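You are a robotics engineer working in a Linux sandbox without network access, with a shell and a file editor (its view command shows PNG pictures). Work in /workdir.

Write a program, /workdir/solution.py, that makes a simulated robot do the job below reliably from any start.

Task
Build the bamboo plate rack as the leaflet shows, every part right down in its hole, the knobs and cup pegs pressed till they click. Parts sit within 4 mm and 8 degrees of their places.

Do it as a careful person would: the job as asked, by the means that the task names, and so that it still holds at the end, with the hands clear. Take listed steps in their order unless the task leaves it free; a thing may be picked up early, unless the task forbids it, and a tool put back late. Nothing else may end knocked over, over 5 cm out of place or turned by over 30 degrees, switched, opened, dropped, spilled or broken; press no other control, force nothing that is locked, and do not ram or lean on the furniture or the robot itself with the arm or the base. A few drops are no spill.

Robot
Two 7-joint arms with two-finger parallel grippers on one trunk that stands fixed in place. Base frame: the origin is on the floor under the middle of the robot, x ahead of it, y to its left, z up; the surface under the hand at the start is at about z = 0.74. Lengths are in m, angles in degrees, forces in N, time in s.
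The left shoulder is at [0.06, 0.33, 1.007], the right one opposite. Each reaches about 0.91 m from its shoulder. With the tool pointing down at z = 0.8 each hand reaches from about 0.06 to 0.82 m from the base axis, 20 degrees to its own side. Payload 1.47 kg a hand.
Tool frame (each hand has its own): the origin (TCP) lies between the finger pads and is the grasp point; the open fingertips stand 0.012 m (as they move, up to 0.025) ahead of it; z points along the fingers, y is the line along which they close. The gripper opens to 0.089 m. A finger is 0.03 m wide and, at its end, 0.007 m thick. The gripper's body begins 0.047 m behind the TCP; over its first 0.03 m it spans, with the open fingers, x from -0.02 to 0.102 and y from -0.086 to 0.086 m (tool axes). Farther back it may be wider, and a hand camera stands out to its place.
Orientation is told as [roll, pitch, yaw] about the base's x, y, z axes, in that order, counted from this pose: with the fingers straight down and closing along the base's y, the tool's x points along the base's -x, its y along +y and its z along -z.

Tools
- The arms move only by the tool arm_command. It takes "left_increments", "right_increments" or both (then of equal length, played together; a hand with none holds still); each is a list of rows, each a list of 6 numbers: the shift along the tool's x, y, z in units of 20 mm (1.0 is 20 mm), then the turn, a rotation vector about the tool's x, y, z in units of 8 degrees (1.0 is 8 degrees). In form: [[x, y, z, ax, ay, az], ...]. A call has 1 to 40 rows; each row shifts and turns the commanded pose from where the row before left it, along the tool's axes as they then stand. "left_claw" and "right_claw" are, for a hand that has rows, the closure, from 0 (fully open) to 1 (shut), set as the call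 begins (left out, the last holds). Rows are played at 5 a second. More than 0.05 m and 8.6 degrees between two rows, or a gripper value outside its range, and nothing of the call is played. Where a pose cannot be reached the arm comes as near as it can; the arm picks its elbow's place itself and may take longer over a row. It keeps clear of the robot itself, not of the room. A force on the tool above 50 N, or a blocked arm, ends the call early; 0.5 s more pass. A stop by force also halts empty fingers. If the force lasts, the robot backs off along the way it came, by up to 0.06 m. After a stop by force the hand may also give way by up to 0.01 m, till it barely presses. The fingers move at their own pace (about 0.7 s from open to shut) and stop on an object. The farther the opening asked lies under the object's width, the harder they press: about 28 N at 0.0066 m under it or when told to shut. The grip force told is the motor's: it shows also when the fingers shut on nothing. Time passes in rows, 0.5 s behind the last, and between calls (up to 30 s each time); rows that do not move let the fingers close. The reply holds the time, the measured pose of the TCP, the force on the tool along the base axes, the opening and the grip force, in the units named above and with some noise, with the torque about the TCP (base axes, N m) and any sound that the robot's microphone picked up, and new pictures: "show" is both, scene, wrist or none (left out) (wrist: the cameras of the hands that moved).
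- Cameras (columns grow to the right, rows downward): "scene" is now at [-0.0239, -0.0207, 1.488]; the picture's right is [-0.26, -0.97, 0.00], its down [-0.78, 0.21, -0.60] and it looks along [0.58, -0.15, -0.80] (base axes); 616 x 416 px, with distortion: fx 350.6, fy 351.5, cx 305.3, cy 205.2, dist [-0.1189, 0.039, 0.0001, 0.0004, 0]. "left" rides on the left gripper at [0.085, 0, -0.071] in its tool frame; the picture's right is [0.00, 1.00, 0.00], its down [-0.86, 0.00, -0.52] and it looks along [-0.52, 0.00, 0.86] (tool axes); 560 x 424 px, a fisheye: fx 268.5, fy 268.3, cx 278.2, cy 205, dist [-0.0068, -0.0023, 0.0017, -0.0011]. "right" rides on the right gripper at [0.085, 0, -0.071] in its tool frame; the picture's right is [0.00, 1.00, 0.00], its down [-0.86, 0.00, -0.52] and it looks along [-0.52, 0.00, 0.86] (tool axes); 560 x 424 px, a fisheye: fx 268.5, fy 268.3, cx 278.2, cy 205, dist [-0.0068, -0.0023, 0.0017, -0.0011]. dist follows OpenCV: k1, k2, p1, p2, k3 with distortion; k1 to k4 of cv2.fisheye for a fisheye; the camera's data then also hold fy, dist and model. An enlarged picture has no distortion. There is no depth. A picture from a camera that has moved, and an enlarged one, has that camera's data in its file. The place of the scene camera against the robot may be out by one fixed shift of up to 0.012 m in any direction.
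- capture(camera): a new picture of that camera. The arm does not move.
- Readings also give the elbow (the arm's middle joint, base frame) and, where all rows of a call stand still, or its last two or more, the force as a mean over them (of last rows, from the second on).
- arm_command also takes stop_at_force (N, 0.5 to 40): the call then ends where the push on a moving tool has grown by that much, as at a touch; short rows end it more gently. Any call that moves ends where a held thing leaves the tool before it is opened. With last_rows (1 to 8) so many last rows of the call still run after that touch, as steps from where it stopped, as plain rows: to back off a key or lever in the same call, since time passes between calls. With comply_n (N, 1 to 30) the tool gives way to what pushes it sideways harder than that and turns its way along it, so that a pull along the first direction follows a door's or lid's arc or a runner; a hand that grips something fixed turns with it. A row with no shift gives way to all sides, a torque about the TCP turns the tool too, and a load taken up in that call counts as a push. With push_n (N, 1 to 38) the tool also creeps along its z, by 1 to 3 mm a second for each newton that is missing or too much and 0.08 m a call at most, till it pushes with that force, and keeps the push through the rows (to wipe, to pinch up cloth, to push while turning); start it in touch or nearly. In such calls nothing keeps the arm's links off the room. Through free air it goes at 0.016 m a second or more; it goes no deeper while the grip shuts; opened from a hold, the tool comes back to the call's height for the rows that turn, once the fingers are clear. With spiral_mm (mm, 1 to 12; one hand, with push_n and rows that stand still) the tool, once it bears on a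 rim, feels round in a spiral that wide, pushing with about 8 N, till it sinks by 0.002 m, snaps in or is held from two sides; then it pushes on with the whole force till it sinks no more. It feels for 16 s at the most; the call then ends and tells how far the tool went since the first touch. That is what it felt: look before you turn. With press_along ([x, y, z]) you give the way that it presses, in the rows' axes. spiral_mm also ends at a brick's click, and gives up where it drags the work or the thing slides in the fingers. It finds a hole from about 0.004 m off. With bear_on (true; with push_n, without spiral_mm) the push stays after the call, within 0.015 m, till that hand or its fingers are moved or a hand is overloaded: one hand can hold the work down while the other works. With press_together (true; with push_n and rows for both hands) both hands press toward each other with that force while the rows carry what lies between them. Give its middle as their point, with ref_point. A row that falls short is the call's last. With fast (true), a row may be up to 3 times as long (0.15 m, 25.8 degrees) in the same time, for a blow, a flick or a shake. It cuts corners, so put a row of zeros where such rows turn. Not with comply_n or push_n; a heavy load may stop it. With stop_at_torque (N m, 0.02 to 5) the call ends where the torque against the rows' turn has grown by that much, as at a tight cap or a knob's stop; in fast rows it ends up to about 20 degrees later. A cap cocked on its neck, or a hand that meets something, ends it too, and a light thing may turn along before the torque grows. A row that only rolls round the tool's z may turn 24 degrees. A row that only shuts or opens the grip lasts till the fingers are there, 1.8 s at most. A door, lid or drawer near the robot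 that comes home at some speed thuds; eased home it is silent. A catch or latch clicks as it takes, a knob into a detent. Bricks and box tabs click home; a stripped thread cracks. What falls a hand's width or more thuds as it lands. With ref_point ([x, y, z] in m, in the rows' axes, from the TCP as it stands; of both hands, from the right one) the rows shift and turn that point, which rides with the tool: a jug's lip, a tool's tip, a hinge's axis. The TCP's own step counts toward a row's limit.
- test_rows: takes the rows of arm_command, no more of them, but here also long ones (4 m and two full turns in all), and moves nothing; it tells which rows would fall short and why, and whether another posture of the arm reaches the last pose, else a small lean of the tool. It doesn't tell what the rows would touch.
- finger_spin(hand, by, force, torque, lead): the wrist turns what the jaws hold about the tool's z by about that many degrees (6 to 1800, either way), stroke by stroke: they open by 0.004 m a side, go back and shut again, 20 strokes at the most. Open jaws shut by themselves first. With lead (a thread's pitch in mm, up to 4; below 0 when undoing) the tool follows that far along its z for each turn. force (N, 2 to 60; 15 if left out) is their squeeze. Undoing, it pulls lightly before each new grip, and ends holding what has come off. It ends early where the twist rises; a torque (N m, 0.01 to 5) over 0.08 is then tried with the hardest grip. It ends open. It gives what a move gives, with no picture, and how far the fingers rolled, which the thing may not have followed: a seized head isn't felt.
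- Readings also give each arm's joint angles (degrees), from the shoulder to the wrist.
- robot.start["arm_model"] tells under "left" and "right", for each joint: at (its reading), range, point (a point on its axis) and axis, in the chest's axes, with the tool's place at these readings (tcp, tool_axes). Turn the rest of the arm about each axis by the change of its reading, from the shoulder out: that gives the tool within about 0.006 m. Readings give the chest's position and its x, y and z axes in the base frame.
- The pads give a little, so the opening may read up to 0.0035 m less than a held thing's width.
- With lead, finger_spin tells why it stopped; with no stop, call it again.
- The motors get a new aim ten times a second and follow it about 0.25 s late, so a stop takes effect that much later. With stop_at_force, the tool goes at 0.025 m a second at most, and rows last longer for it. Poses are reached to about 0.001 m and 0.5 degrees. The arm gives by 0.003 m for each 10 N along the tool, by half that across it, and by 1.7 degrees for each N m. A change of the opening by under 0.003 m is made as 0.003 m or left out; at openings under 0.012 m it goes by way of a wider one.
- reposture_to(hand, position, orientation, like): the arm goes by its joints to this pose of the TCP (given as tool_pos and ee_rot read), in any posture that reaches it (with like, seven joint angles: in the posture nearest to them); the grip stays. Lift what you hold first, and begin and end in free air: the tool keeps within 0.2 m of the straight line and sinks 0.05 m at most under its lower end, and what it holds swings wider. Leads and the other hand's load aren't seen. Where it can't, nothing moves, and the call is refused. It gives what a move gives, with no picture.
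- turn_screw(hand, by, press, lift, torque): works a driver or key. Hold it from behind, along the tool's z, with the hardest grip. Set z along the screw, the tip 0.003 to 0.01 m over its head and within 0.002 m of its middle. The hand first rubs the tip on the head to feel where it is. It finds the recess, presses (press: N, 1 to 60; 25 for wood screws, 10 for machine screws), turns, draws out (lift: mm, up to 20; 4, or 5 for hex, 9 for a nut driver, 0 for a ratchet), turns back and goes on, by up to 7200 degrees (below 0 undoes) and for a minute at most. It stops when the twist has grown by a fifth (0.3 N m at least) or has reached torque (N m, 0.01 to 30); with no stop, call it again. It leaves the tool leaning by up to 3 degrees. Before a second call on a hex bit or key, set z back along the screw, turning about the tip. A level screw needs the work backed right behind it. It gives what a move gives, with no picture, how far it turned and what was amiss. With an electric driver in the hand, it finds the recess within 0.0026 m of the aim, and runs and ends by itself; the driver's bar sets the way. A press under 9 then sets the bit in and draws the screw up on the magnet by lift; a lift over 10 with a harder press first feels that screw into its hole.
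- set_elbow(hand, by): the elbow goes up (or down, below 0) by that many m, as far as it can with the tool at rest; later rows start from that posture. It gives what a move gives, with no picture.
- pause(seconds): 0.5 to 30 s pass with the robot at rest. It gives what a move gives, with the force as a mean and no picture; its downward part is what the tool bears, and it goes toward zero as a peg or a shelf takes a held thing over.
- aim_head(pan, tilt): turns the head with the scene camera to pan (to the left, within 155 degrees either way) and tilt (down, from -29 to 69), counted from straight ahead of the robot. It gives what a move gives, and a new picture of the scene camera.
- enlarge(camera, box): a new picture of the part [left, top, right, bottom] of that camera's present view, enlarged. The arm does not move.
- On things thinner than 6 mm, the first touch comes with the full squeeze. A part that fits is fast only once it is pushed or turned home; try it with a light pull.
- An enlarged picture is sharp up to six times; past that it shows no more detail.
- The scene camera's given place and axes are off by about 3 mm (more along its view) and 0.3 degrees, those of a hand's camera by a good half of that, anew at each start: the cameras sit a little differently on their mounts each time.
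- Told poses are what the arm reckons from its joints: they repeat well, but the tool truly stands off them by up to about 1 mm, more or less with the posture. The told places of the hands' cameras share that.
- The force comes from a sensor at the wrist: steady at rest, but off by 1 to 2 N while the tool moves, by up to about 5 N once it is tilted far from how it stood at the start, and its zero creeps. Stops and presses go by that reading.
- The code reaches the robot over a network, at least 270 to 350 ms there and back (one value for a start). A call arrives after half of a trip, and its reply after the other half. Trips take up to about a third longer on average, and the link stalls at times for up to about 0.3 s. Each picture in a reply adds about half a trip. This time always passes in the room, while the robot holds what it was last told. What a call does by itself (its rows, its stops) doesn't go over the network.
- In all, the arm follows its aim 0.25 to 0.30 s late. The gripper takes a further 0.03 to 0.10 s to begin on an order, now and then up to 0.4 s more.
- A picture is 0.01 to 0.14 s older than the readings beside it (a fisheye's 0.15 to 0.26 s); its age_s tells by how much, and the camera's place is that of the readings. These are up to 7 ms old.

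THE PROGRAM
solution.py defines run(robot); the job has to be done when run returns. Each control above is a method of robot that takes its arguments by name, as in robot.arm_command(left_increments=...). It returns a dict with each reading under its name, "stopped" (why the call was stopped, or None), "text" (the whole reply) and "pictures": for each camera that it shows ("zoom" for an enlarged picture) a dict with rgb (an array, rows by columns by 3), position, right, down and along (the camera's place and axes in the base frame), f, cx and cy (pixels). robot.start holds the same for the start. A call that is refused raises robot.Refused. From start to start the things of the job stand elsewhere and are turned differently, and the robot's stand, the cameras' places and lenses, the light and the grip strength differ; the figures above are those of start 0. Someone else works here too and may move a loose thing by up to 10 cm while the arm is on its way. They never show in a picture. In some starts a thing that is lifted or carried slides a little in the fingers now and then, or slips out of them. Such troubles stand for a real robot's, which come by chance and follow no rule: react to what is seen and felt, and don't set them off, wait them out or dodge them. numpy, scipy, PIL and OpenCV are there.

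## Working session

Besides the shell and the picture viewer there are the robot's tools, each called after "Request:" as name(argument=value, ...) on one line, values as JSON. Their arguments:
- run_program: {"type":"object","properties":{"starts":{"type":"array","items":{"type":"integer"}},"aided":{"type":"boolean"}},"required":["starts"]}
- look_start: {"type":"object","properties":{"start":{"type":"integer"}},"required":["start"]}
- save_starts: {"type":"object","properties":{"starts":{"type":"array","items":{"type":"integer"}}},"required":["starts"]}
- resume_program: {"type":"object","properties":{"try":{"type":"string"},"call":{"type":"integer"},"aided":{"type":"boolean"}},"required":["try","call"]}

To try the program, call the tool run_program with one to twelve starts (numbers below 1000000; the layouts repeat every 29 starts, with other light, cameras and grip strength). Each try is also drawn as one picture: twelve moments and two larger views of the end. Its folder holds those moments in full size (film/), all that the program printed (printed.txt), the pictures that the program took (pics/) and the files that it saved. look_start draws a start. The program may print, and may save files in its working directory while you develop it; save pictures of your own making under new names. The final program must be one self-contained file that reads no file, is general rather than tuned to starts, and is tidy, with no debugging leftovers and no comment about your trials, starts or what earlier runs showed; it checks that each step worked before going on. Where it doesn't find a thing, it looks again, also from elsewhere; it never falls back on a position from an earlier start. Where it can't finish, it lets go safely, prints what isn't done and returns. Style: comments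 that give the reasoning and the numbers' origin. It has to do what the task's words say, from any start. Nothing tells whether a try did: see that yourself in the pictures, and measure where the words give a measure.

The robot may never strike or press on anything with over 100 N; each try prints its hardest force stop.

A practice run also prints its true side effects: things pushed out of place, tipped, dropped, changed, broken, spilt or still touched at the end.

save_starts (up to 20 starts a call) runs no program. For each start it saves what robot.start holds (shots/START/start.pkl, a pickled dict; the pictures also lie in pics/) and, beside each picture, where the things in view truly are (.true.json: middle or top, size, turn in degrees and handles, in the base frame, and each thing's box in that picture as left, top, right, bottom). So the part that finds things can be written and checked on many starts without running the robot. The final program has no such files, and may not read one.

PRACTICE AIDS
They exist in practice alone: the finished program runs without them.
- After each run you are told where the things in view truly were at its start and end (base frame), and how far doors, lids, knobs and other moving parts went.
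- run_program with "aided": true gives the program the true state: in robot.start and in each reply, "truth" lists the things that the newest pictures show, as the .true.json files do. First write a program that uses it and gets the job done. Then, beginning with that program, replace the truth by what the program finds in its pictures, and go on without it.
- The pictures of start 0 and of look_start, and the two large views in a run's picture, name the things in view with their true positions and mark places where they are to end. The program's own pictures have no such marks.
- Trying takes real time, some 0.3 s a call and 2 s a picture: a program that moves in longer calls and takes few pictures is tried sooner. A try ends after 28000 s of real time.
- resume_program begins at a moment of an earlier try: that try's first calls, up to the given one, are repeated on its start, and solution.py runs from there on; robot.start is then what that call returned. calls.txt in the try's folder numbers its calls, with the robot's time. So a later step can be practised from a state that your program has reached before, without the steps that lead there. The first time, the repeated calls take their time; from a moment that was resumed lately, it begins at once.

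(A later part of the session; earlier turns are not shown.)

```bash
cd /workdir && cp -r src src_old8 && awk 'length>120 {print FILENAME": "FNR}' src/*.py; wc -l src/*.py; cat build.py; sed -n 1,140p src/a_geometry.py
```

```text
   272 src/a_geometry.py
   420 src/b_vision.py
   314 src/c_hand.py
   923 src/d_job.py
  1929 total
"""build.py [until] [run step] -> development solution.py;  build.py final -> the plain program"""
import sys,pickle,base64,zlib,glob
src=''.join(open(f).read() for f in sorted(glob.glob('/workdir/src/*.py')))
a=sys.argv[1:]
if a[:1]==['final']:
    open('/workdir/solution.py','w').write(src);sys.exit()
until=int(a[0]) if a else 99;state='';base=0
if len(a)>1:
    run=sorted(glob.glob(f'/workdir/runs/{a[1]}*'))[0]
    L=pickle.load(open(run+'/log.pkl','rb'));m=L['marks'][int(a[2])];base=m['call'];m['arm_model']=L['start'].get('arm_model') or pickle.load(open('/workdir/shots/0/start.pkl','rb'))['arm_model']
    if 'ground' not in m:
        exec(open('/workdir/dev/off.py').read(),g:={});m['ground']=g['offline'](a[1],min(L['marks'])).ground
    slip=int(__import__('os').environ.get('SLIP',0))
    if slip:
        import numpy as np
        i=slip-L['base']-1
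        while not any(L['held'][i]): i-=1
        h=0 if L['held'][i][0] else 1;kind,held=L['held'][i][h];side=('left','right')[h]
        while L['held'][i-1][h]: i-=1
        m['hold']=bool(__import__('os').environ.get('HOLD'));m['slip']=(h,kind,held,L['log'][i-1][2][side+'_tool_pos']);base=slip
    state=base64.b64encode(zlib.compress(pickle.dumps(m))).decode();print('resume',run.split('/')[-1],'call',base)
open('/workdir/solution.py','w').write(src+f'\nUNTIL={until}\nBASE={base}\nSTATE={state!r}\n'+open('/workdir/dev/wrap.py').read()+f'\nTIPS={__import__("os").environ.get("TIPS","{}")}\nDROPS={__import__("os").environ.get("DROPS","{}")}\n')
"""Builds the bamboo plate rack: posts, cup rail, knobs, cup pegs, plate hoops and spoon pot.

The hands' cameras first find every thing roughly by its colour and shape. For each part the
program then picks the hand and the grip that clear the other things best, measures the part
in an enlarged picture and takes it. Over the seat it measures the part in the fingers and the
holes below in the same pictures, so that the camera's own errors cancel, and feels the part in.
A part counts as done when touch, a picture and, for knobs and pegs, the click all say so.
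"""

import copy
from collections import namedtuple
from itertools import product
from operator import itemgetter

import cv2
import numpy as np
from scipy.optimize import differential_evolution, least_squares
from scipy.spatial import ConvexHull
from scipy.spatial.distance import cdist
from scipy.spatial.transform import Rotation

MM = 0.001
DEG = np.pi / 180
TABLE = 0.74                 # height of the bench, from the task's description


# ----------------------------------------------------------------------------
# Poses are 4 x 4 matrices in the base frame.
# ----------------------------------------------------------------------------

def pose(x=0.0, y=0.0, z=0.0, yaw=0.0, pitch=0.0, roll=0.0):
    T = np.eye(4)
    T[:3, :3] = Rotation.from_euler("xyz", [roll, pitch, yaw]).as_matrix()
    T[:3, 3] = x, y, z
    return T


def twist(d):
    """The pose made of a shift d[:3] and a rotation vector d[3:]."""
    T = np.eye(4)
    T[:3, :3] = Rotation.from_rotvec(d[3:]).as_matrix()
    T[:3, 3] = d[:3]
    return T


def untwist(T):
    return np.r_[T[:3, 3], Rotation.from_matrix(T[:3, :3]).as_rotvec()]


def inv(T):
    return np.linalg.inv(T)


def apply(T, points):
    return np.asarray(points) @ T[:3, :3].T + T[:3, 3]


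def moved(T, x=0.0, y=0.0, z=0.0):
    """T shifted along the base axes."""
    return pose(x, y, z) @ T


def yaw_of(T):
    return np.arctan2(T[1, 0], T[0, 0])


def lean_of(T):
    """Angle between the pose's z axis and the vertical."""
    return np.arccos(np.clip(T[2, 2], -1, 1))


def unit(v):
    return v / np.maximum(np.linalg.norm(v, axis=-1, keepdims=True), 1e-12)


def span(a, b, step):
    """Points from a to b, both included, at most `step` apart."""
    a, b = np.asarray(a, float), np.asarray(b, float)
    return np.linspace(a, b, int(np.ceil(np.linalg.norm(b - a) / step - 1e-9)) + 1)


def ring(x, y, z, radius, count):
    a = np.arange(count) * 2 * np.pi / count
    return np.c_[x + radius * np.cos(a), y + radius * np.sin(a), np.full(count, z)]


def chain(a, b, radius):
    """Balls (x, y, z, radius) that fill a rod from a to b."""
    centres = span(a, b, max(radius, 5 * MM))
    return np.c_[centres, np.full(len(centres), radius)]


def block(low, high):
    """Small balls that fill a box with those corners, in mm."""
    steps = [span((a + 2) * MM, (b - 2) * MM, 6 * MM) for a, b in zip(low, high)]
    return np.stack(np.meshgrid(*steps, [3 * MM]), axis=-1).reshape(-1, 4)


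def placed_balls(T, balls):
    return np.c_[apply(T, balls[:, :3]), balls[:, 3]]


def bottom(T, balls):
    """Height of the lowest point of the balls at pose T."""
    return (apply(T, balls[:, :3])[:, 2] - balls[:, 3]).min()


def gap_between(some, others):
    """The least gap between two sets of balls."""
    return (cdist(some[:, :3], others[:, :3]) - some[:, 3:] - others[:, 3]).min(initial=np.inf)


def headroom(some, others):
    """The least gap as some balls are lifted straight up past those others that are over them."""
    reach = some[:, 3:] + others[:, 3]
    return np.min(cdist(some[:, :2], others[:, :2]) - reach, where=others[:, 2] > some[:, 2:3] + reach, initial=np.inf)


def extent(T, balls, margin):
    """Points that enclose the balls at pose T."""
    return np.vstack([apply(T, balls[:, :3]) + way * (balls[:, 3:] + margin) for way in np.r_[np.eye(3), -np.eye(3)]])


# ----------------------------------------------------------------------------
# Shapes. Each gives `balls`, which stand for it in collision checks, and
# `outline(eye)`: points of the edges seen from `eye`, with their outward
# normals and their tangents. All sizes were measured in enlarged pictures.
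# ----------------------------------------------------------------------------

class Turned:
    """A solid of revolution about z, from its profile [(z, radius), ...] in mm."""

    def __init__(self, profile, look):
        self.look = look
        self.z, self.r = np.array(profile, float).T * MM
        self.height = self.z[-1]
        corners = np.c_[np.r_[0, self.r, 0], np.r_[self.z[0], self.z, self.z[-1]]]
        steps = np.diff(corners, axis=0)
        slopes = np.arctan2(-steps[:, 0], steps[:, 1])     # elevation of each face's normal
        samples = []
```

```bash
cd /workdir && sed -n 140,272p src/a_geometry.py; cat src/b_vision.py
```

```text
        samples = []
        for i, slope in enumerate(slopes):
            samples += [(*p, slope) for p in span(corners[i], corners[i + 1], MM)]
            if i + 1 < len(slopes) and slopes[i + 1] > slope:   # a convex corner has a fan of normals
                samples += [(*corners[i + 1], s) for s in span(slope, slopes[i + 1], 0.25 * DEG)]
        self.samples = np.array(samples)
        z = span(self.r[1], self.height - self.r[-2], 5 * MM)
        self.balls = np.c_[0 * z, 0 * z, z, np.interp(z, self.z, self.r) + 0.5 * MM]

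    def outline(self, eye):
        # The surface is seen edge-on where its normal is square to the line of sight.
        r, z, slope = self.samples.T
        reach, bearing = np.hypot(eye[0], eye[1]) + 1e-9, np.arctan2(eye[1], eye[0])
        cosine = (r + np.tan(slope) * (z - eye[2])) / reach
        seen = np.abs(cosine) < 1
        a = bearing + np.r_[np.arccos(cosine[seen]), -np.arccos(cosine[seen])]
        r, z, slope = np.tile(self.samples[seen].T, 2)
        points = np.c_[r * np.cos(a), r * np.sin(a), z]
        normals = np.c_[np.cos(slope) * np.cos(a), np.cos(slope) * np.sin(a), np.sin(slope)]
        sight = unit(eye - points)
        probe = points[:, None] + sight[:, None] * np.linspace(-0.06, 0.06, 60)[:, None]
        solid = np.interp(probe[..., 2], self.z, self.r, left=-1, right=-1)
        free = (np.hypot(probe[..., 0], probe[..., 1]) > solid - 0.2 * MM).all(axis=1)
        return points[free], normals[free], np.cross(normals, sight)[free]


class Hoop:
    """A U of 8 mm rod in the x-z plane, feet at z = 0, legs 80 mm apart."""

    look = "wood"
    radius, half, bar, bend = 4 * MM, 40 * MM, 89 * MM, 18 * MM
    height = bar + radius

    def __init__(self):
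        a = span(0, 90 * DEG, 4 * DEG)
        side = np.vstack([
            span([self.half, 0, 5 * MM], [self.half, 0, self.bar - self.bend], MM)[:-1],
            np.c_[self.half - self.bend * (1 - np.cos(a)), 0 * a, self.bar - self.bend * (1 - np.sin(a))],
            span([self.half - self.bend, 0, self.bar], [0, 0, self.bar], MM)[1:-1]])
        self.axis = np.vstack([side, side[::-1] * [-1, 1, 1]])
        self.along = unit(np.gradient(self.axis, axis=0))
        self.balls = np.c_[self.axis[::5], np.full(len(self.axis[::5]), self.radius + 0.5 * MM)]
        self.foot = Turned([(0, 3), (1, 4), (12, 4)], "wood")

    def outline(self, eye):
        toward = eye - self.axis
        toward -= self.along * (toward * self.along).sum(axis=1, keepdims=True)
        sine = np.minimum(self.radius / np.linalg.norm(toward, axis=1, keepdims=True), 1)
        sideways = np.cross(self.along, unit(toward)) * np.sqrt(1 - sine ** 2)
        normals = [sine * unit(toward) + s * sideways for s in (1, -1)]
        points = [self.axis + self.radius * n for n in normals]
        for x in (self.half, -self.half):
            p, n, _ = self.foot.outline(eye - [x, 0, 0])
            points.append(p[p[:, 2] < 5 * MM] + [x, 0, 0])
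            normals.append(n[p[:, 2] < 5 * MM])
        points, normals = np.vstack(points), np.vstack(normals)
        sight = unit(eye - points)
        gap = np.linalg.norm(np.cross(self.axis[None, ::2] - points[:, None], sight[:, None]), axis=2)
        free = gap.min(axis=1) > self.radius - 0.3 * MM
        return points[free], normals[free], np.cross(normals, sight)[free]


class Holes:
    """The rims of round holes [(x, y, z, radius), ...] in level faces."""

    look = "hole"

    def __init__(self, holes):
        self.points = np.vstack([ring(*h, int(h[3] * 8000)) for h in holes])
        self.normals = np.vstack([ring(0, 0, 0, 1, int(h[3] * 8000)) for h in holes])

    def outline(self, eye):
        seen = self.points[:, 2] < eye[2]
        return self.points[seen], self.normals[seen], np.cross(self.normals[seen], [0, 0, 1])


POST = Turned([(0, 8), (1, 9), (109.7, 9), (110, 8.7), (110.01, 5), (132.5, 5), (134, 3.7)], "wood")
POST_SHOULDER = 110 * MM     # the rail rests here
PEG = Turned([(0, 4), (1, 5), (11, 5), (11.01, 7), (61, 7), (67, 8.5), (73, 7.5), (76, 0.3)], "wood")
KNOB = Turned([(0, 11.7), (0.3, 12), (12, 12), (12.01, 11.4), (17, 10.9), (20.5, 7.5), (22, 0.3)], "knob")
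POT = Turned([(0, 24), (1, 25), (84, 25), (85, 24.5)], "pot")
HOOP = Hoop()

# The frame's origin is the middle of its top face; x points to its back bar, y to the left.
FRAME_TOP = TABLE + 36 * MM
POST_SEATS = [(72 * MM, y * MM) for y in (150, -150)]
HOOP_SEATS = [(-30 * MM, (146 - 36 * k) * MM) for k in range(7)]
POT_SEAT = (-30 * MM, -128 * MM)
FRAME_BALLS = np.vstack(
    [chain([x * MM, -0.16, -14 * MM], [x * MM, 0.16, -14 * MM], 15 * MM) for x in (-72, 10, 72)]
    + [chain([-0.078, y * MM, -14 * MM], [0.078, y * MM, -14 * MM], 15 * MM) for y in (-155, -128, 155)])
# Its wood more exactly: three bars, two low cross bars and the pot's block.
FRAME_WOOD = np.vstack([block((a, -170, -22), (b, 170, 0)) for a, b in ((-82, -58), (-2, 22), (56, 88))]
                       + [block((-93, y, -36), (93, y + 24, -20)) for y in (-170, 146)]
                       + [block((-58, -162, -22), (-2, -94, 0))])


class Rail:
    """The cup rail, 330 x 26 x 16 mm, along y, with its underside at z = 0."""

    look, height = "wood", 16 * MM
    post_holes = [(0, y * MM, 16 * MM, 5.7 * MM) for y in (150, -150)]
    peg_holes = [(0, y * MM, 16 * MM, 5.5 * MM) for y in (93, 31, -31, -93)]
    balls = np.vstack([chain([x * MM, -0.158, 8 * MM], [x * MM, 0.158, 8 * MM], 8.5 * MM) for x in (-5, 5)])

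    def outline(self, eye):
        # An edge shows where one of its two faces is turned to the eye and the other isn't.
        half, middle, edges = np.array([13, 165, 8]) * MM, np.array([0, 0, 8 * MM]), []
        for k, a, b in product(range(3), (-1, 1), (-1, 1)):
            along, one, other = np.roll(np.eye(3), -k, axis=0) * [[1], [a], [b]]
            if ((eye - middle - half * one) @ one > 0) != ((eye - middle - half * other) @ other > 0):
                corner = middle + half * (one + other)
                edges += [(p, one + other, along) for p in span(corner - half * along, corner + half * along, MM)]
        return np.array(edges).transpose(1, 0, 2)


RAIL = Rail()

# The two grey stands that the parts come in; origins in the middle, on the bench.
HOOP_SPOTS = [pose(40 * MM * k, 0, 4 * MM, yaw=90 * DEG) for k in range(-3, 4)]
POST_SPOTS = [pose(60 * MM, y * MM, 6 * MM) for y in (30, -30)]
PEG_SPOTS = [pose(x * MM, y * MM, 9 * MM) for x in (-60, 0) for y in (30, -30)]
STAND_TOP = 20 * MM
PEG_STAND_BALLS = np.vstack([chain([-0.08, y, 0.012], [0.08, y, 0.012], 0.013) for y in span(-0.04, 0.04, 0.02)])
HOOP_STAND_BALLS = np.vstack([chain([-0.13, y, 0.008], [0.13, y, 0.008], 0.013) for y in span(-0.045, 0.045, 0.02)])

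# The leaflet stands on the bench, 0.41 m wide and 0.32 m high, and leans back; origin: the middle
# of its foot. Its balls begin 3 mm before it and end 10 mm beside it, as it is found less exactly.
LEAFLET_LEAN = 14 * DEG
LEAFLET_BALLS = placed_balls(pose(pitch=LEAFLET_LEAN), np.array(
    [[0.017, y, z, 0.02] for y in span(-0.195, 0.195, 0.02) for z in span(0.02, 0.31, 0.02)]))
# Its base plate is 0.11 m deep, and the wall may begin right behind that.
WALL_BALLS = np.array([[0.11 + 0.1, y, z, 0.1] for y in span(-0.7, 0.6, 0.06) for z in span(0.03, 0.63, 0.06)])


# ----------------------------------------------------------------------------
# Seeing
# ----------------------------------------------------------------------------

class View:
    """One picture and the pose of its camera (axes: right, down, along)."""

    def __init__(self, picture, correction=None):
        self.picture = picture
        self.told = np.eye(4)
        self.told[:3] = np.array([picture[k] for k in ("right", "down", "along", "position")]).T
        self.camera = self.told if correction is None else self.told @ correction
        self.rgb = np.asarray(picture["rgb"], np.float32)
        self.cache = {}
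        self.hidden = None                # if set: hidden(eye, points) tells which can't be seen

    def as_from(self, other, hidden):
        """This picture as if taken from the other's place: right for what the hand holds."""
        view = copy.copy(self)
        view.told, view.camera, view.hidden = other.told, other.camera, hidden
        return view

    def project(self, points, camera=None):
        """Pixel (column, row) of points in the base frame."""
        return to_pixels(self.picture, apply(inv(self.camera if camera is None else camera), points))

    def inside(self, pixels, border=3):
        rows, columns = self.rgb.shape[:2]
        return ((pixels > border) & (pixels < [columns - 1 - border, rows - 1 - border])).all(axis=-1)

    def shows(self, pixels):
        """Whether the room is seen there: in a hand's camera the gripper fills the picture's
        lower part, and the corners beyond 63 degrees are black."""
        if self.picture.get("model") != "fisheye":
            return self.inside(pixels, 0)
        u, v = pixels[..., 0] - self.picture["cx"], pixels[..., 1] - self.picture["cy"]
        fingers = (v > 35) & (np.abs(u) > 85) & (np.abs(u) < 100 + v)
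        return self.inside(pixels, 0) & (np.hypot(u, v) < 285) & (v < 160) & ~fingers

    def pixel_size(self, point):
        """What one pixel spans at that point, in m."""
        return abs(apply(inv(self.camera), point)[2]) / self.picture["f"]

    def smooth(self, sigma):
        sigma = round(sigma * 2) / 2
        if sigma not in self.cache:
            self.cache[sigma] = cv2.GaussianBlur(self.rgb, (0, 0), sigma)
        return self.cache[sigma]

    def colours(self):
        """Maps from 0 to 1 of how much each pixel looks like each material.

        Light and colour cast vary, so colours are judged against the green bench.
        """
        if "colours" not in self.cache:
            red, green, blue = np.log(self.smooth(0.5) + 8).transpose(2, 0, 1)
            greenness = np.where(green > np.log(45), 2 * green - red - blue - 2 * np.abs(red - blue), -9)
            bench = greenness >= np.percentile(greenness, 92)
            warm = red - blue - np.median((red - blue)[bench])
            bright = green - np.median(green[bench])
            reddish = red - green - np.median((red - green)[bench])

            def ramp(value, low, high):
                return np.clip((value - low) / (high - low), 0, 1).astype(np.float32)

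            self.cache["colours"] = {
                "wood": ramp(warm, 0.15, 0.55) * ramp(bright, -1.0, -0.6),
                "knob": ramp(reddish, 0.2, 0.45) * ramp(bright, -0.35, -0.7),
                "pot": ramp(warm, -0.15, -0.45),
                "paper": ramp(reddish, 0.08, 0.18) * ramp(warm, 0.55, 0.35) * ramp(bright, -0.6, -0.3),
                "clutter": np.maximum(ramp(reddish, 0.08, 0.2), ramp(warm, -0.15, -0.3))}
        return self.cache["colours"]


def to_pixels(lens, p):
    """OpenCV's pinhole, radial or fisheye projection of points in the camera's axes."""
    if lens.get("model") == "fisheye":
        off = np.hypot(p[..., 0], p[..., 1])
        angle = np.arctan2(off, p[..., 2])
        bent = angle * np.polyval([*lens["dist"][::-1], 1], angle ** 2)
        flat = p[..., :2] * (bent / np.maximum(off, 1e-9))[..., None]
    else:
        flat = p[..., :2] / np.maximum(p[..., 2:], 1e-3)
        if "dist" in lens:
            r2 = np.minimum((flat ** 2).sum(axis=-1, keepdims=True), 3)
            flat = flat * (1 + lens["dist"][0] * r2 + lens["dist"][1] * r2 ** 2)
    return flat * [lens["f"], lens.get("fy", lens["f"])] + [lens["cx"], lens["cy"]]


def sample(image, pixels):
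    """The image at an array of pixels of shape (rows, columns, 2); 0 outside."""
    return cv2.remap(image, pixels.astype(np.float32), None, cv2.INTER_LINEAR)


def search(views, groups, region, yaws, taken=()):
    """Coarse search for a level pose at which each of the groups (colour, points, weight)
    shows its colour, or doesn't if its weight is below 0.

    The points' z is their true height. Places within 20 mm of the poses `taken` are left out.
    Returns (score, pose); a score of 1 is a perfect match.
    """
    cell = 2 * MM
    points = np.vstack([g for _, g, _ in groups])
    weights = np.concatenate([np.full(len(g), w / len(g), np.float32) for _, g, w in groups])
    keys = [(colour, round(z / (2 * cell)) * 2 * cell) for colour, g, _ in groups for z in g[:, 2]]
    pad = int(np.hypot(points[:, 0], points[:, 1]).max() / cell) + 2
    (x0, x1), (y0, y1) = region
    nx, ny = int((x1 - x0) / cell) + 1, int((y1 - y0) / cell) + 1
    X, Y = np.meshgrid(x0 + cell * np.arange(-pad, nx + pad), y0 + cell * np.arange(-pad, ny + pad), indexing="ij")
    layers = {}                           # the pictures laid onto each level, averaged
    for colour, z in set(keys):
        pixels = [v.project(np.stack([X, Y, np.full_like(X, z)], axis=-1)) for v in views]
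        seen = [v.shows(p) for v, p in zip(views, pixels)]
        total = sum(sample(v.colours()[colour], p) * s for v, p, s in zip(views, pixels, seen))
        layers[colour, z] = (total / np.maximum(sum(seen), 1)).astype(np.float32)
    best, best_yaw = np.full((nx, ny), -9, np.float32), np.zeros((nx, ny))
    for yaw in yaws:
        cells = np.round(apply(pose(yaw=yaw), points)[:, :2] / cell).astype(int) + pad
        score = np.zeros((nx, ny), np.float32)
        for (i, j), key, weight in zip(cells, keys, weights):
            score += weight * layers[key][i:i + nx, j:j + ny]
        best_yaw[score > best] = yaw
        best = np.maximum(best, score)
    best = cv2.GaussianBlur(best, (0, 0), 0.7)
    for T in taken:
        best[np.hypot(X - T[0, 3], Y - T[1, 3])[pad:-pad, pad:-pad] < 20 * MM] = -9
    i, j = np.unravel_index(best.argmax(), best.shape)
    return float(best[i, j]), pose(x0 + i * cell, y0 + j * cell, TABLE, best_yaw[i, j])


def edge_strength(look, outer, inner, level):
    """How strongly the step from colour `inner` to `outer`, as a share of the colour `level`
    round there, speaks for the thing's edge."""
    step = (outer - inner) / (level + 25)
    light, cool = (step[..., 0] + step[..., 1]) / 2, step[..., 2] - step[..., 0]
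    if look == "hole":                    # the face round a hole is lighter than its wall
        return np.maximum(light, 0)
    if look == "knob":                    # knobs are darker and redder than all but the fingers
        return np.maximum(step[..., 1], 0) + 0.5 * np.maximum(cool, 0)
    if look == "pot":
        return np.maximum(-cool, 0) + 0.5 * np.abs(light)
    return np.maximum(cool, 0) + 0.5 * np.abs(light)


def edge_score(look, image, pixels, step):
    """Edge strength from 0 to 1. It levels off, so that a faint edge all round (wood before
    wood, about 0.08) beats a strong one on a short stretch."""
    outer, inner = sample(image, pixels + step), sample(image, pixels - step)
    strength = edge_strength(look, outer, inner, (outer + inner) / 2)
    return strength / (strength + 0.08)


class Fit:
    """Fits a shape's outline to the edges in some views.

    The pose may change from `guess` along and about the axes of the pose `axes`, by about
    `sigma` (three shifts, three turns). `scan` {index: half range} names those of the six
    that are first tried out in a grid.
    Results: `pose`; `support`, the share of the outline that has an edge under it; `matches`,
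    the edge points for the camera calibration.
    """

    def __init__(self, views, shape, guess, sigma, scan=None, axes=None):
        self.views, self.shape, self.guess = views, shape, guess
        self.axes = pose(*guess[:3, 3]) if axes is None else axes
        self.sigma = np.maximum(np.array(sigma, float), 1e-6)
        self.change = np.zeros(6)
        self.support, self.swell, self.matches = 0.0, 0.0, []
        if scan:
            self.scan(scan)
        for reach in (1.6 * MM, 1.0 * MM, 0.6 * MM, 0.6 * MM):
            self.refine(reach)
        self.pose = self.posed(self.change)

    def posed(self, change):
        return self.axes @ twist(change) @ inv(self.axes) @ self.guess

    def outline(self, view):
        """The outline as it now lies in a view: points, pixels, normals in the picture, and
        how far the pixels move for a change of each of the six."""
        T, eye = self.posed(self.change), view.camera[:3, 3]
        points, normals, tangents = self.shape.outline(apply(inv(T), eye))
        pixels = view.project(apply(T, points))
        keep = view.inside(pixels, 6)
        if view.hidden is not None:
            keep &= ~view.hidden(eye, apply(T, points))
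        _, first = np.unique(np.round(pixels[keep] / 3), axis=0, return_index=True)
        points, normals, tangents, pixels = (a[keep][first] for a in (points, normals, tangents, pixels))
        along = unit(view.project(apply(T, points + 1e-4 * tangents)) - pixels)
        across = along[:, ::-1] * [1, -1]
        outward = view.project(apply(T, points + 1e-4 * normals)) - pixels
        across *= np.sign((across * outward).sum(axis=1, keepdims=True))
        motion = np.stack([view.project(apply(self.posed(self.change + d), points)) - pixels
                           for d in 1e-4 * np.eye(6)], axis=-1) / 1e-4
        return points, pixels, across, motion

    def scan(self, ranges):
        outlines = [(v, self.outline(v)) for v in self.views]
        outlines = [(v, o) for v, o in outlines if len(o[0])]
        if not outlines:
            return
        # Steps that move the outline by about 0.8 mm, over a picture blurred to match.
        blur = max(1.0, 0.5 * MM / outlines[0][0].pixel_size(self.guess[:3, 3]))
        motion = np.vstack([o[3] for _, o in outlines])
        pace = np.sqrt((motion ** 2).sum(axis=1).mean(axis=0)) + 1e-9
        counts = {k: min(int(np.ceil(r * pace[k] / (1.6 * blur))), 20) for k, r in ranges.items()}
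        grid = np.meshgrid(*[np.linspace(-ranges[k], ranges[k], 2 * counts[k] + 1) if k in ranges else [0.0]
                             for k in range(6)])
        trials = np.stack([g.ravel() for g in grid], axis=1)
        score = np.zeros(len(trials))
        for view, (_, pixels, across, motion) in outlines:
            some = slice(None, None, max(1, len(pixels) // 150))
            for k in range(0, len(trials), 4000):
                at = pixels[some] + np.einsum("pij,tj->tpi", motion[some], trials[k:k + 4000])
                edges = edge_score(self.shape.look, view.smooth(blur), at, blur * across[some])
                score[k:k + 4000] += (edges * view.inside(at, 2 * blur)).mean(axis=1)
        self.change = trials[score.argmax()]

    def contrast(self, view):
        """From 0 to 1, how sharp the picture's edges are right under the fitted outline."""
        _, pixels, across, _ = self.outline(view)
        if not len(pixels):
            return 0.0
        size = view.pixel_size(self.pose[:3, 3])
        blur, at = max(1.0, 0.2 * MM / size), (pixels + across * self.swell / size)[None]
        return edge_score(self.shape.look, view.smooth(blur), at, blur * across).mean()

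    def refine(self, reach):
        rows, offsets, weights, edges = [], [], [], []
        for view in self.views:
            points, pixels, across, motion = self.outline(view)
            if not len(points):
                continue
            size = view.pixel_size(apply(self.posed(self.change), points.mean(axis=0)))
            width = max(reach / size, 2.0)
            steps = np.arange(-np.ceil(width) - 1.5, np.ceil(width) + 1.6, 0.5)
            colours = sample(view.smooth(1.0), pixels[:, None] + steps[:, None] * across[:, None])
            strength = edge_strength(self.shape.look, colours[:, 4:], colours[:, :-4], colours.mean(axis=1)[:, None])
            steps = steps[2:-2]
            # Of the peaks along each normal take the best, preferring near ones.
            peak = (strength[:, 1:-1] >= strength[:, :-2]) & (strength[:, 1:-1] > strength[:, 2:])
            merit = peak * strength[:, 1:-1] / (strength[:, 1:-1] + 0.1) * np.exp(-0.5 * (steps[1:-1] / width) ** 2)
            k, n = merit.argmax(axis=1) + 1, np.arange(len(points))
            a, b, c = strength[n, k - 1], strength[n, k], strength[n, k + 1]
            offset = steps[k] + 0.25 * (a - c) / np.minimum(a - 2 * b + c, -1e-9)
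            found = (merit.max(axis=1) > 0) & (b > 0.03)
            offset *= found
            # An edge is good to about 0.1 mm (round parts have facets), or a third of a pixel.
            # A seventh unknown swells the whole outline, for blur and for errors in the sizes.
            noise = max(0.1 * MM / size, 0.3)
            rows.append(np.c_[np.einsum("pi,pij->pj", across, motion), np.full(len(points), 1 / size)] / noise)
            offsets.append(offset / noise)
            weights.append(found * b / (b + 0.1))
            edges.append((view, points, pixels + offset[:, None] * across, across))
        if not rows:
            return
        rows, offsets, weights = np.vstack(rows), np.concatenate(offsets), np.concatenate(weights)
        stiffness, step = np.r_[self.sigma, 0.2 * MM] ** -2, np.zeros(7)
        for width in np.array([1.4, 1.0, 0.7, 0.5, 0.35]) * reach / (0.1 * MM):
            # Neighbouring points err alike, so four of them count as one.
            w = weights / 4 / (1 + ((offsets - rows @ step) / width) ** 2) ** 2
            normal = rows.T @ (rows * w[:, None]) + np.diag(stiffness)
            step = np.linalg.solve(normal, rows.T @ (w * offsets) - np.r_[self.change, 0] * stiffness)
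        self.change, self.swell = self.change + step[:6], step[6]
        close = (weights > 0) & (np.abs(offsets - rows @ step) < 3)
        self.support = float(close.mean())
        parts = np.split(close, np.cumsum([len(e[1]) for e in edges])[:-1])
        self.matches = [(e[0], *(a[good] for a in e[1:])) for e, good in zip(edges, parts)]


def frame_holes(posts=(0, 1), hoops=range(7)):
    """The frame's holes for those posts and hoops."""
    holes = [(*POST_SEATS[k], 0, 9.5 * MM) for k in posts]
    return holes + [(HOOP_SEATS[k][0] + s * HOOP.half, HOOP_SEATS[k][1], 0, 4.5 * MM) for k in hoops for s in (-1, 1)]


def find_frame(views, region):
    """Its three bars are wood; the gaps between them, its holes and its surroundings are not."""
    def line(x, y0, y1):
        return span([x * MM, y0 * MM, FRAME_TOP], [x * MM, y1 * MM, FRAME_TOP], 18 * MM)

    bars = np.vstack([line(x, -160, 164) for x in (-78, -62, 2, 18, 62, 82)])
    gaps = np.vstack([line(x, -75, 125) for x in (-48, -20, 29, 40)])
    ends = np.array([[x * MM, y * MM, FRAME_TOP] for x in (-70, 10, 72) for y in (-182, 182)])
    holes = np.array(frame_holes())[:, :3] + [0, 0, FRAME_TOP]
    groups = [("wood", bars, 1)] + [("wood", g, -1 / 3) for g in (gaps, ends, holes)]
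    score, T = search(views, groups, region, span(-45 * DEG, 45 * DEG, 1.5 * DEG))
    return score, moved(T, z=FRAME_TOP - TABLE)


def find_rail(views, region):
    top = TABLE + RAIL.height
    face = np.vstack([span([x * MM, -0.16, top], [x * MM, 0.16, top], 20 * MM) for x in (-9, 9)])
    flanks = np.vstack([span([x * MM, -0.16, top], [x * MM, 0.16, top], 20 * MM) for x in (-24, 24)])
    ends = np.array([[0, y, top] for y in (-0.177, 0.177)])
    holes = np.array(RAIL.post_holes + RAIL.peg_holes)[:, :3] + [0, 0, TABLE]
    groups = [("wood", face, 1)] + [("wood", g, -1 / 3) for g in (flanks, ends, holes)]
    return search(views, groups, region, span(-90 * DEG, 90 * DEG, 1.5 * DEG))


def find_stand(views, region, items):
    """Finds a stand by the parts [(shape, spot), ...] that are in it."""
    inside, outside = [], []
    for shape, spot in items:
        axis = apply(moved(spot, z=TABLE), shape.balls[::3, :3])
        axis = axis[axis[:, 2] > TABLE + STAND_TOP + 5 * MM]
        inside.append(axis)
        gap = shape.balls[:, 3].max() + 7 * MM
        outside += [axis[::2] + d for d in ([gap, 0, 0], [-gap, 0, 0], [0, gap, 0], [0, -gap, 0])]
    groups = [("wood", np.vstack(inside), 1), ("wood", np.vstack(outside), -1)]
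    return search(views, groups, region, span(-40 * DEG, 40 * DEG, 2 * DEG))


def find_knob(views, region, taken):
    """A dark red spot of a knob's size with bare bench round it."""
    z = TABLE + KNOB.height / 2
    inside = np.vstack([ring(0, 0, z, r * MM, n) for r, n in ((3, 4), (8, 10))])
    outside = ring(0, 0, z, 20 * MM, 16)
    groups = [("knob", inside, 1), ("knob", outside, -0.5), ("clutter", outside, -0.5)]
    return search(views, groups, region, [0], taken)


def find_pot(views, region):
    """Goes by the upper half: the glossy lower half mirrors the bench."""
    top = TABLE + POT.height
    inside = np.vstack([ring(0, 0, z, 21 * MM, 12) for z in (top, top - 25 * MM)])
    return search(views, [("pot", inside, 1), ("pot", ring(0, 0, top, 31 * MM, 24), -1)], region, [0])


def find_leaflet(views, region):
    """The sheet's lowest strip is white, with green bench before it and beside it."""
    def line(x, z, y0, y1):
        return span([x + z * np.tan(LEAFLET_LEAN), y0, TABLE + z], [x + z * np.tan(LEAFLET_LEAN), y1, TABLE + z], 0.02)

    sheet = np.vstack([line(0, z, -0.2, 0.2) for z in (5 * MM, 12 * MM)])
    ends = np.vstack([line(0, z, y, y + 0.015) for z in (10 * MM, 25 * MM) for y in (-0.23, 0.215)])
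    groups = [("paper", sheet, 1), ("paper", line(-6 * MM, 0, -0.2, 0.2), -1), ("paper", ends, -0.5)]
    return search(views, groups, region, span(-6 * DEG, 6 * DEG, 1.5 * DEG))


def mark_strays(view, colour, known):
    """Gives the view a map "stray": that colour, where none of the known balls accounts for it."""
    stray = view.colours()[colour].copy()
    depths = apply(inv(view.camera), known[:, :3])[:, 2]
    known, depths = known[depths > 0.05], depths[depths > 0.05]
    for pixel, radius in zip(view.project(known[:, :3]), (known[:, 3] + 4 * MM) * view.picture["f"] / depths):
        cv2.circle(stray, pixel.round().astype(int).tolist(), int(radius + 1), 0, -1)
    view.colours()["stray"] = stray


def stray_groups(shape, T):
    """Groups for `search` of a part at pose T. Wood before known wood counts a third, so the
    score is 0.33 on any known wood and 1 for a part that lies clear of it."""
    balls, ways = placed_balls(T, shape.balls)[:, None], ring(0, 0, 0, 1, 8)
    inside = (balls[..., :3] + 0.6 * balls[..., 3:] * ways).reshape(-1, 3)
    outside = (balls[..., :3] + (balls[..., 3:] + 5 * MM) * ways).reshape(-1, 3)
    outside = outside[(np.linalg.norm(outside[:, :2] - balls[..., :2], axis=2) > balls[..., 3] + 3 * MM).all(axis=0)]
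    inside, outside = [np.random.default_rng(0).permutation(points)[:70] for points in (inside, outside)]
    return [("stray", inside, 2 / 3), (shape.look, inside, 1 / 3), ("stray", outside, -2 / 3)]


def stray_share(views, shape, T):
    """The share of the part at pose T that shows as stray."""
    inside = stray_groups(shape, T)[0][1][None]
    return np.mean([sample(view.colours()["stray"], view.project(inside)) for view in views])


def find_stray(views, shape, region, sectors):
    """(score, pose), best first, of a part that stands or lies level on the bench, on a stand or
    on the frame; one for each of those and for each sector of turns."""
    found = []
    for floor in (TABLE, TABLE + STAND_TOP, FRAME_TOP):
        for lean in (0, 90 * DEG):
            T = pose(pitch=lean) @ pose(z=-shape.height / 2, yaw=90 * DEG * (shape is HOOP))
            T = moved(T, z=floor - bottom(T, shape.balls))
            all_round = lean or not isinstance(shape, Turned)
            for yaws in np.split(np.arange(0, 360, 5) * DEG, sectors) if all_round else [[0]]:
                score, place = search(views, stray_groups(shape, T), region, yaws)
                found.append((score, moved(place, z=-TABLE) @ T))
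    return sorted(found, key=lambda option: -option[0])


def tip_stray(views, shape, T):
    """The pose near T, tipped by up to 40 degrees, at which the colours match best."""
    groups, middle = stray_groups(shape, T), apply(T, [0, 0, shape.height / 2])

    def mismatch(changes):
        turns, total = Rotation.from_rotvec(changes[3:].T).as_matrix(), 0
        for colour, points, weight in groups:
            at = np.einsum("sij,pj->spi", turns, points - middle) + (middle + changes[:3].T)[:, None]
            total -= weight * sum(sample(v.colours()[colour], v.project(at)).mean(axis=1) for v in views)
        return total

    reach = np.array([15 * MM, 15 * MM, 25 * MM, 40 * DEG, 40 * DEG, 15 * DEG])
    change = differential_evolution(mismatch, np.c_[-reach, reach], x0=np.zeros(6), maxiter=60, seed=0,
                                    polish=False, vectorized=True, updating="deferred").x
    return pose(*middle) @ twist(change) @ pose(*-middle) @ T


def which_way_up(views, shape, T):
    """The pose T or the upturned one: the rail and a knob have much the same outline either way.

    Blind holes tell. Those for the pegs are at least 5 % darker than the rail, even seen at a
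    slant; a knob's bore is 80 % darker than its rim, twice what its gloss accounts for.
    """
    if shape is RAIL:
        mouths, face, aside, slant, dark, pivot = np.array(RAIL.peg_holes)[:, :3], 1, 20 * MM, 0.1, 0.05, 8 * MM
    else:
        mouths, face, aside, slant, dark, pivot = np.zeros((1, 3)), -1, 8.5 * MM, 0.7, 0.55, 6.5 * MM
    spots = mouths + span([-5 * MM, 0, 0], [5 * MM, 0, 0], MM)[:, None]

    def evidence(T, view):
        if face * unit(apply(inv(T), view.camera[:3, 3]) - mouths.mean(axis=0))[2] < slant:
            return 0.0
        holes, wood = [sample(view.smooth(1.0)[..., 0], view.project(apply(T, spots + [0, y, 0]))) for y in (0, aside)]
        return 1 - dark - np.median((holes + 1) / (wood + 1), axis=1).min()

    return max(T, T @ pose(z=2 * pivot, pitch=np.pi), key=lambda T: sum(evidence(T, view) for view in views))
```

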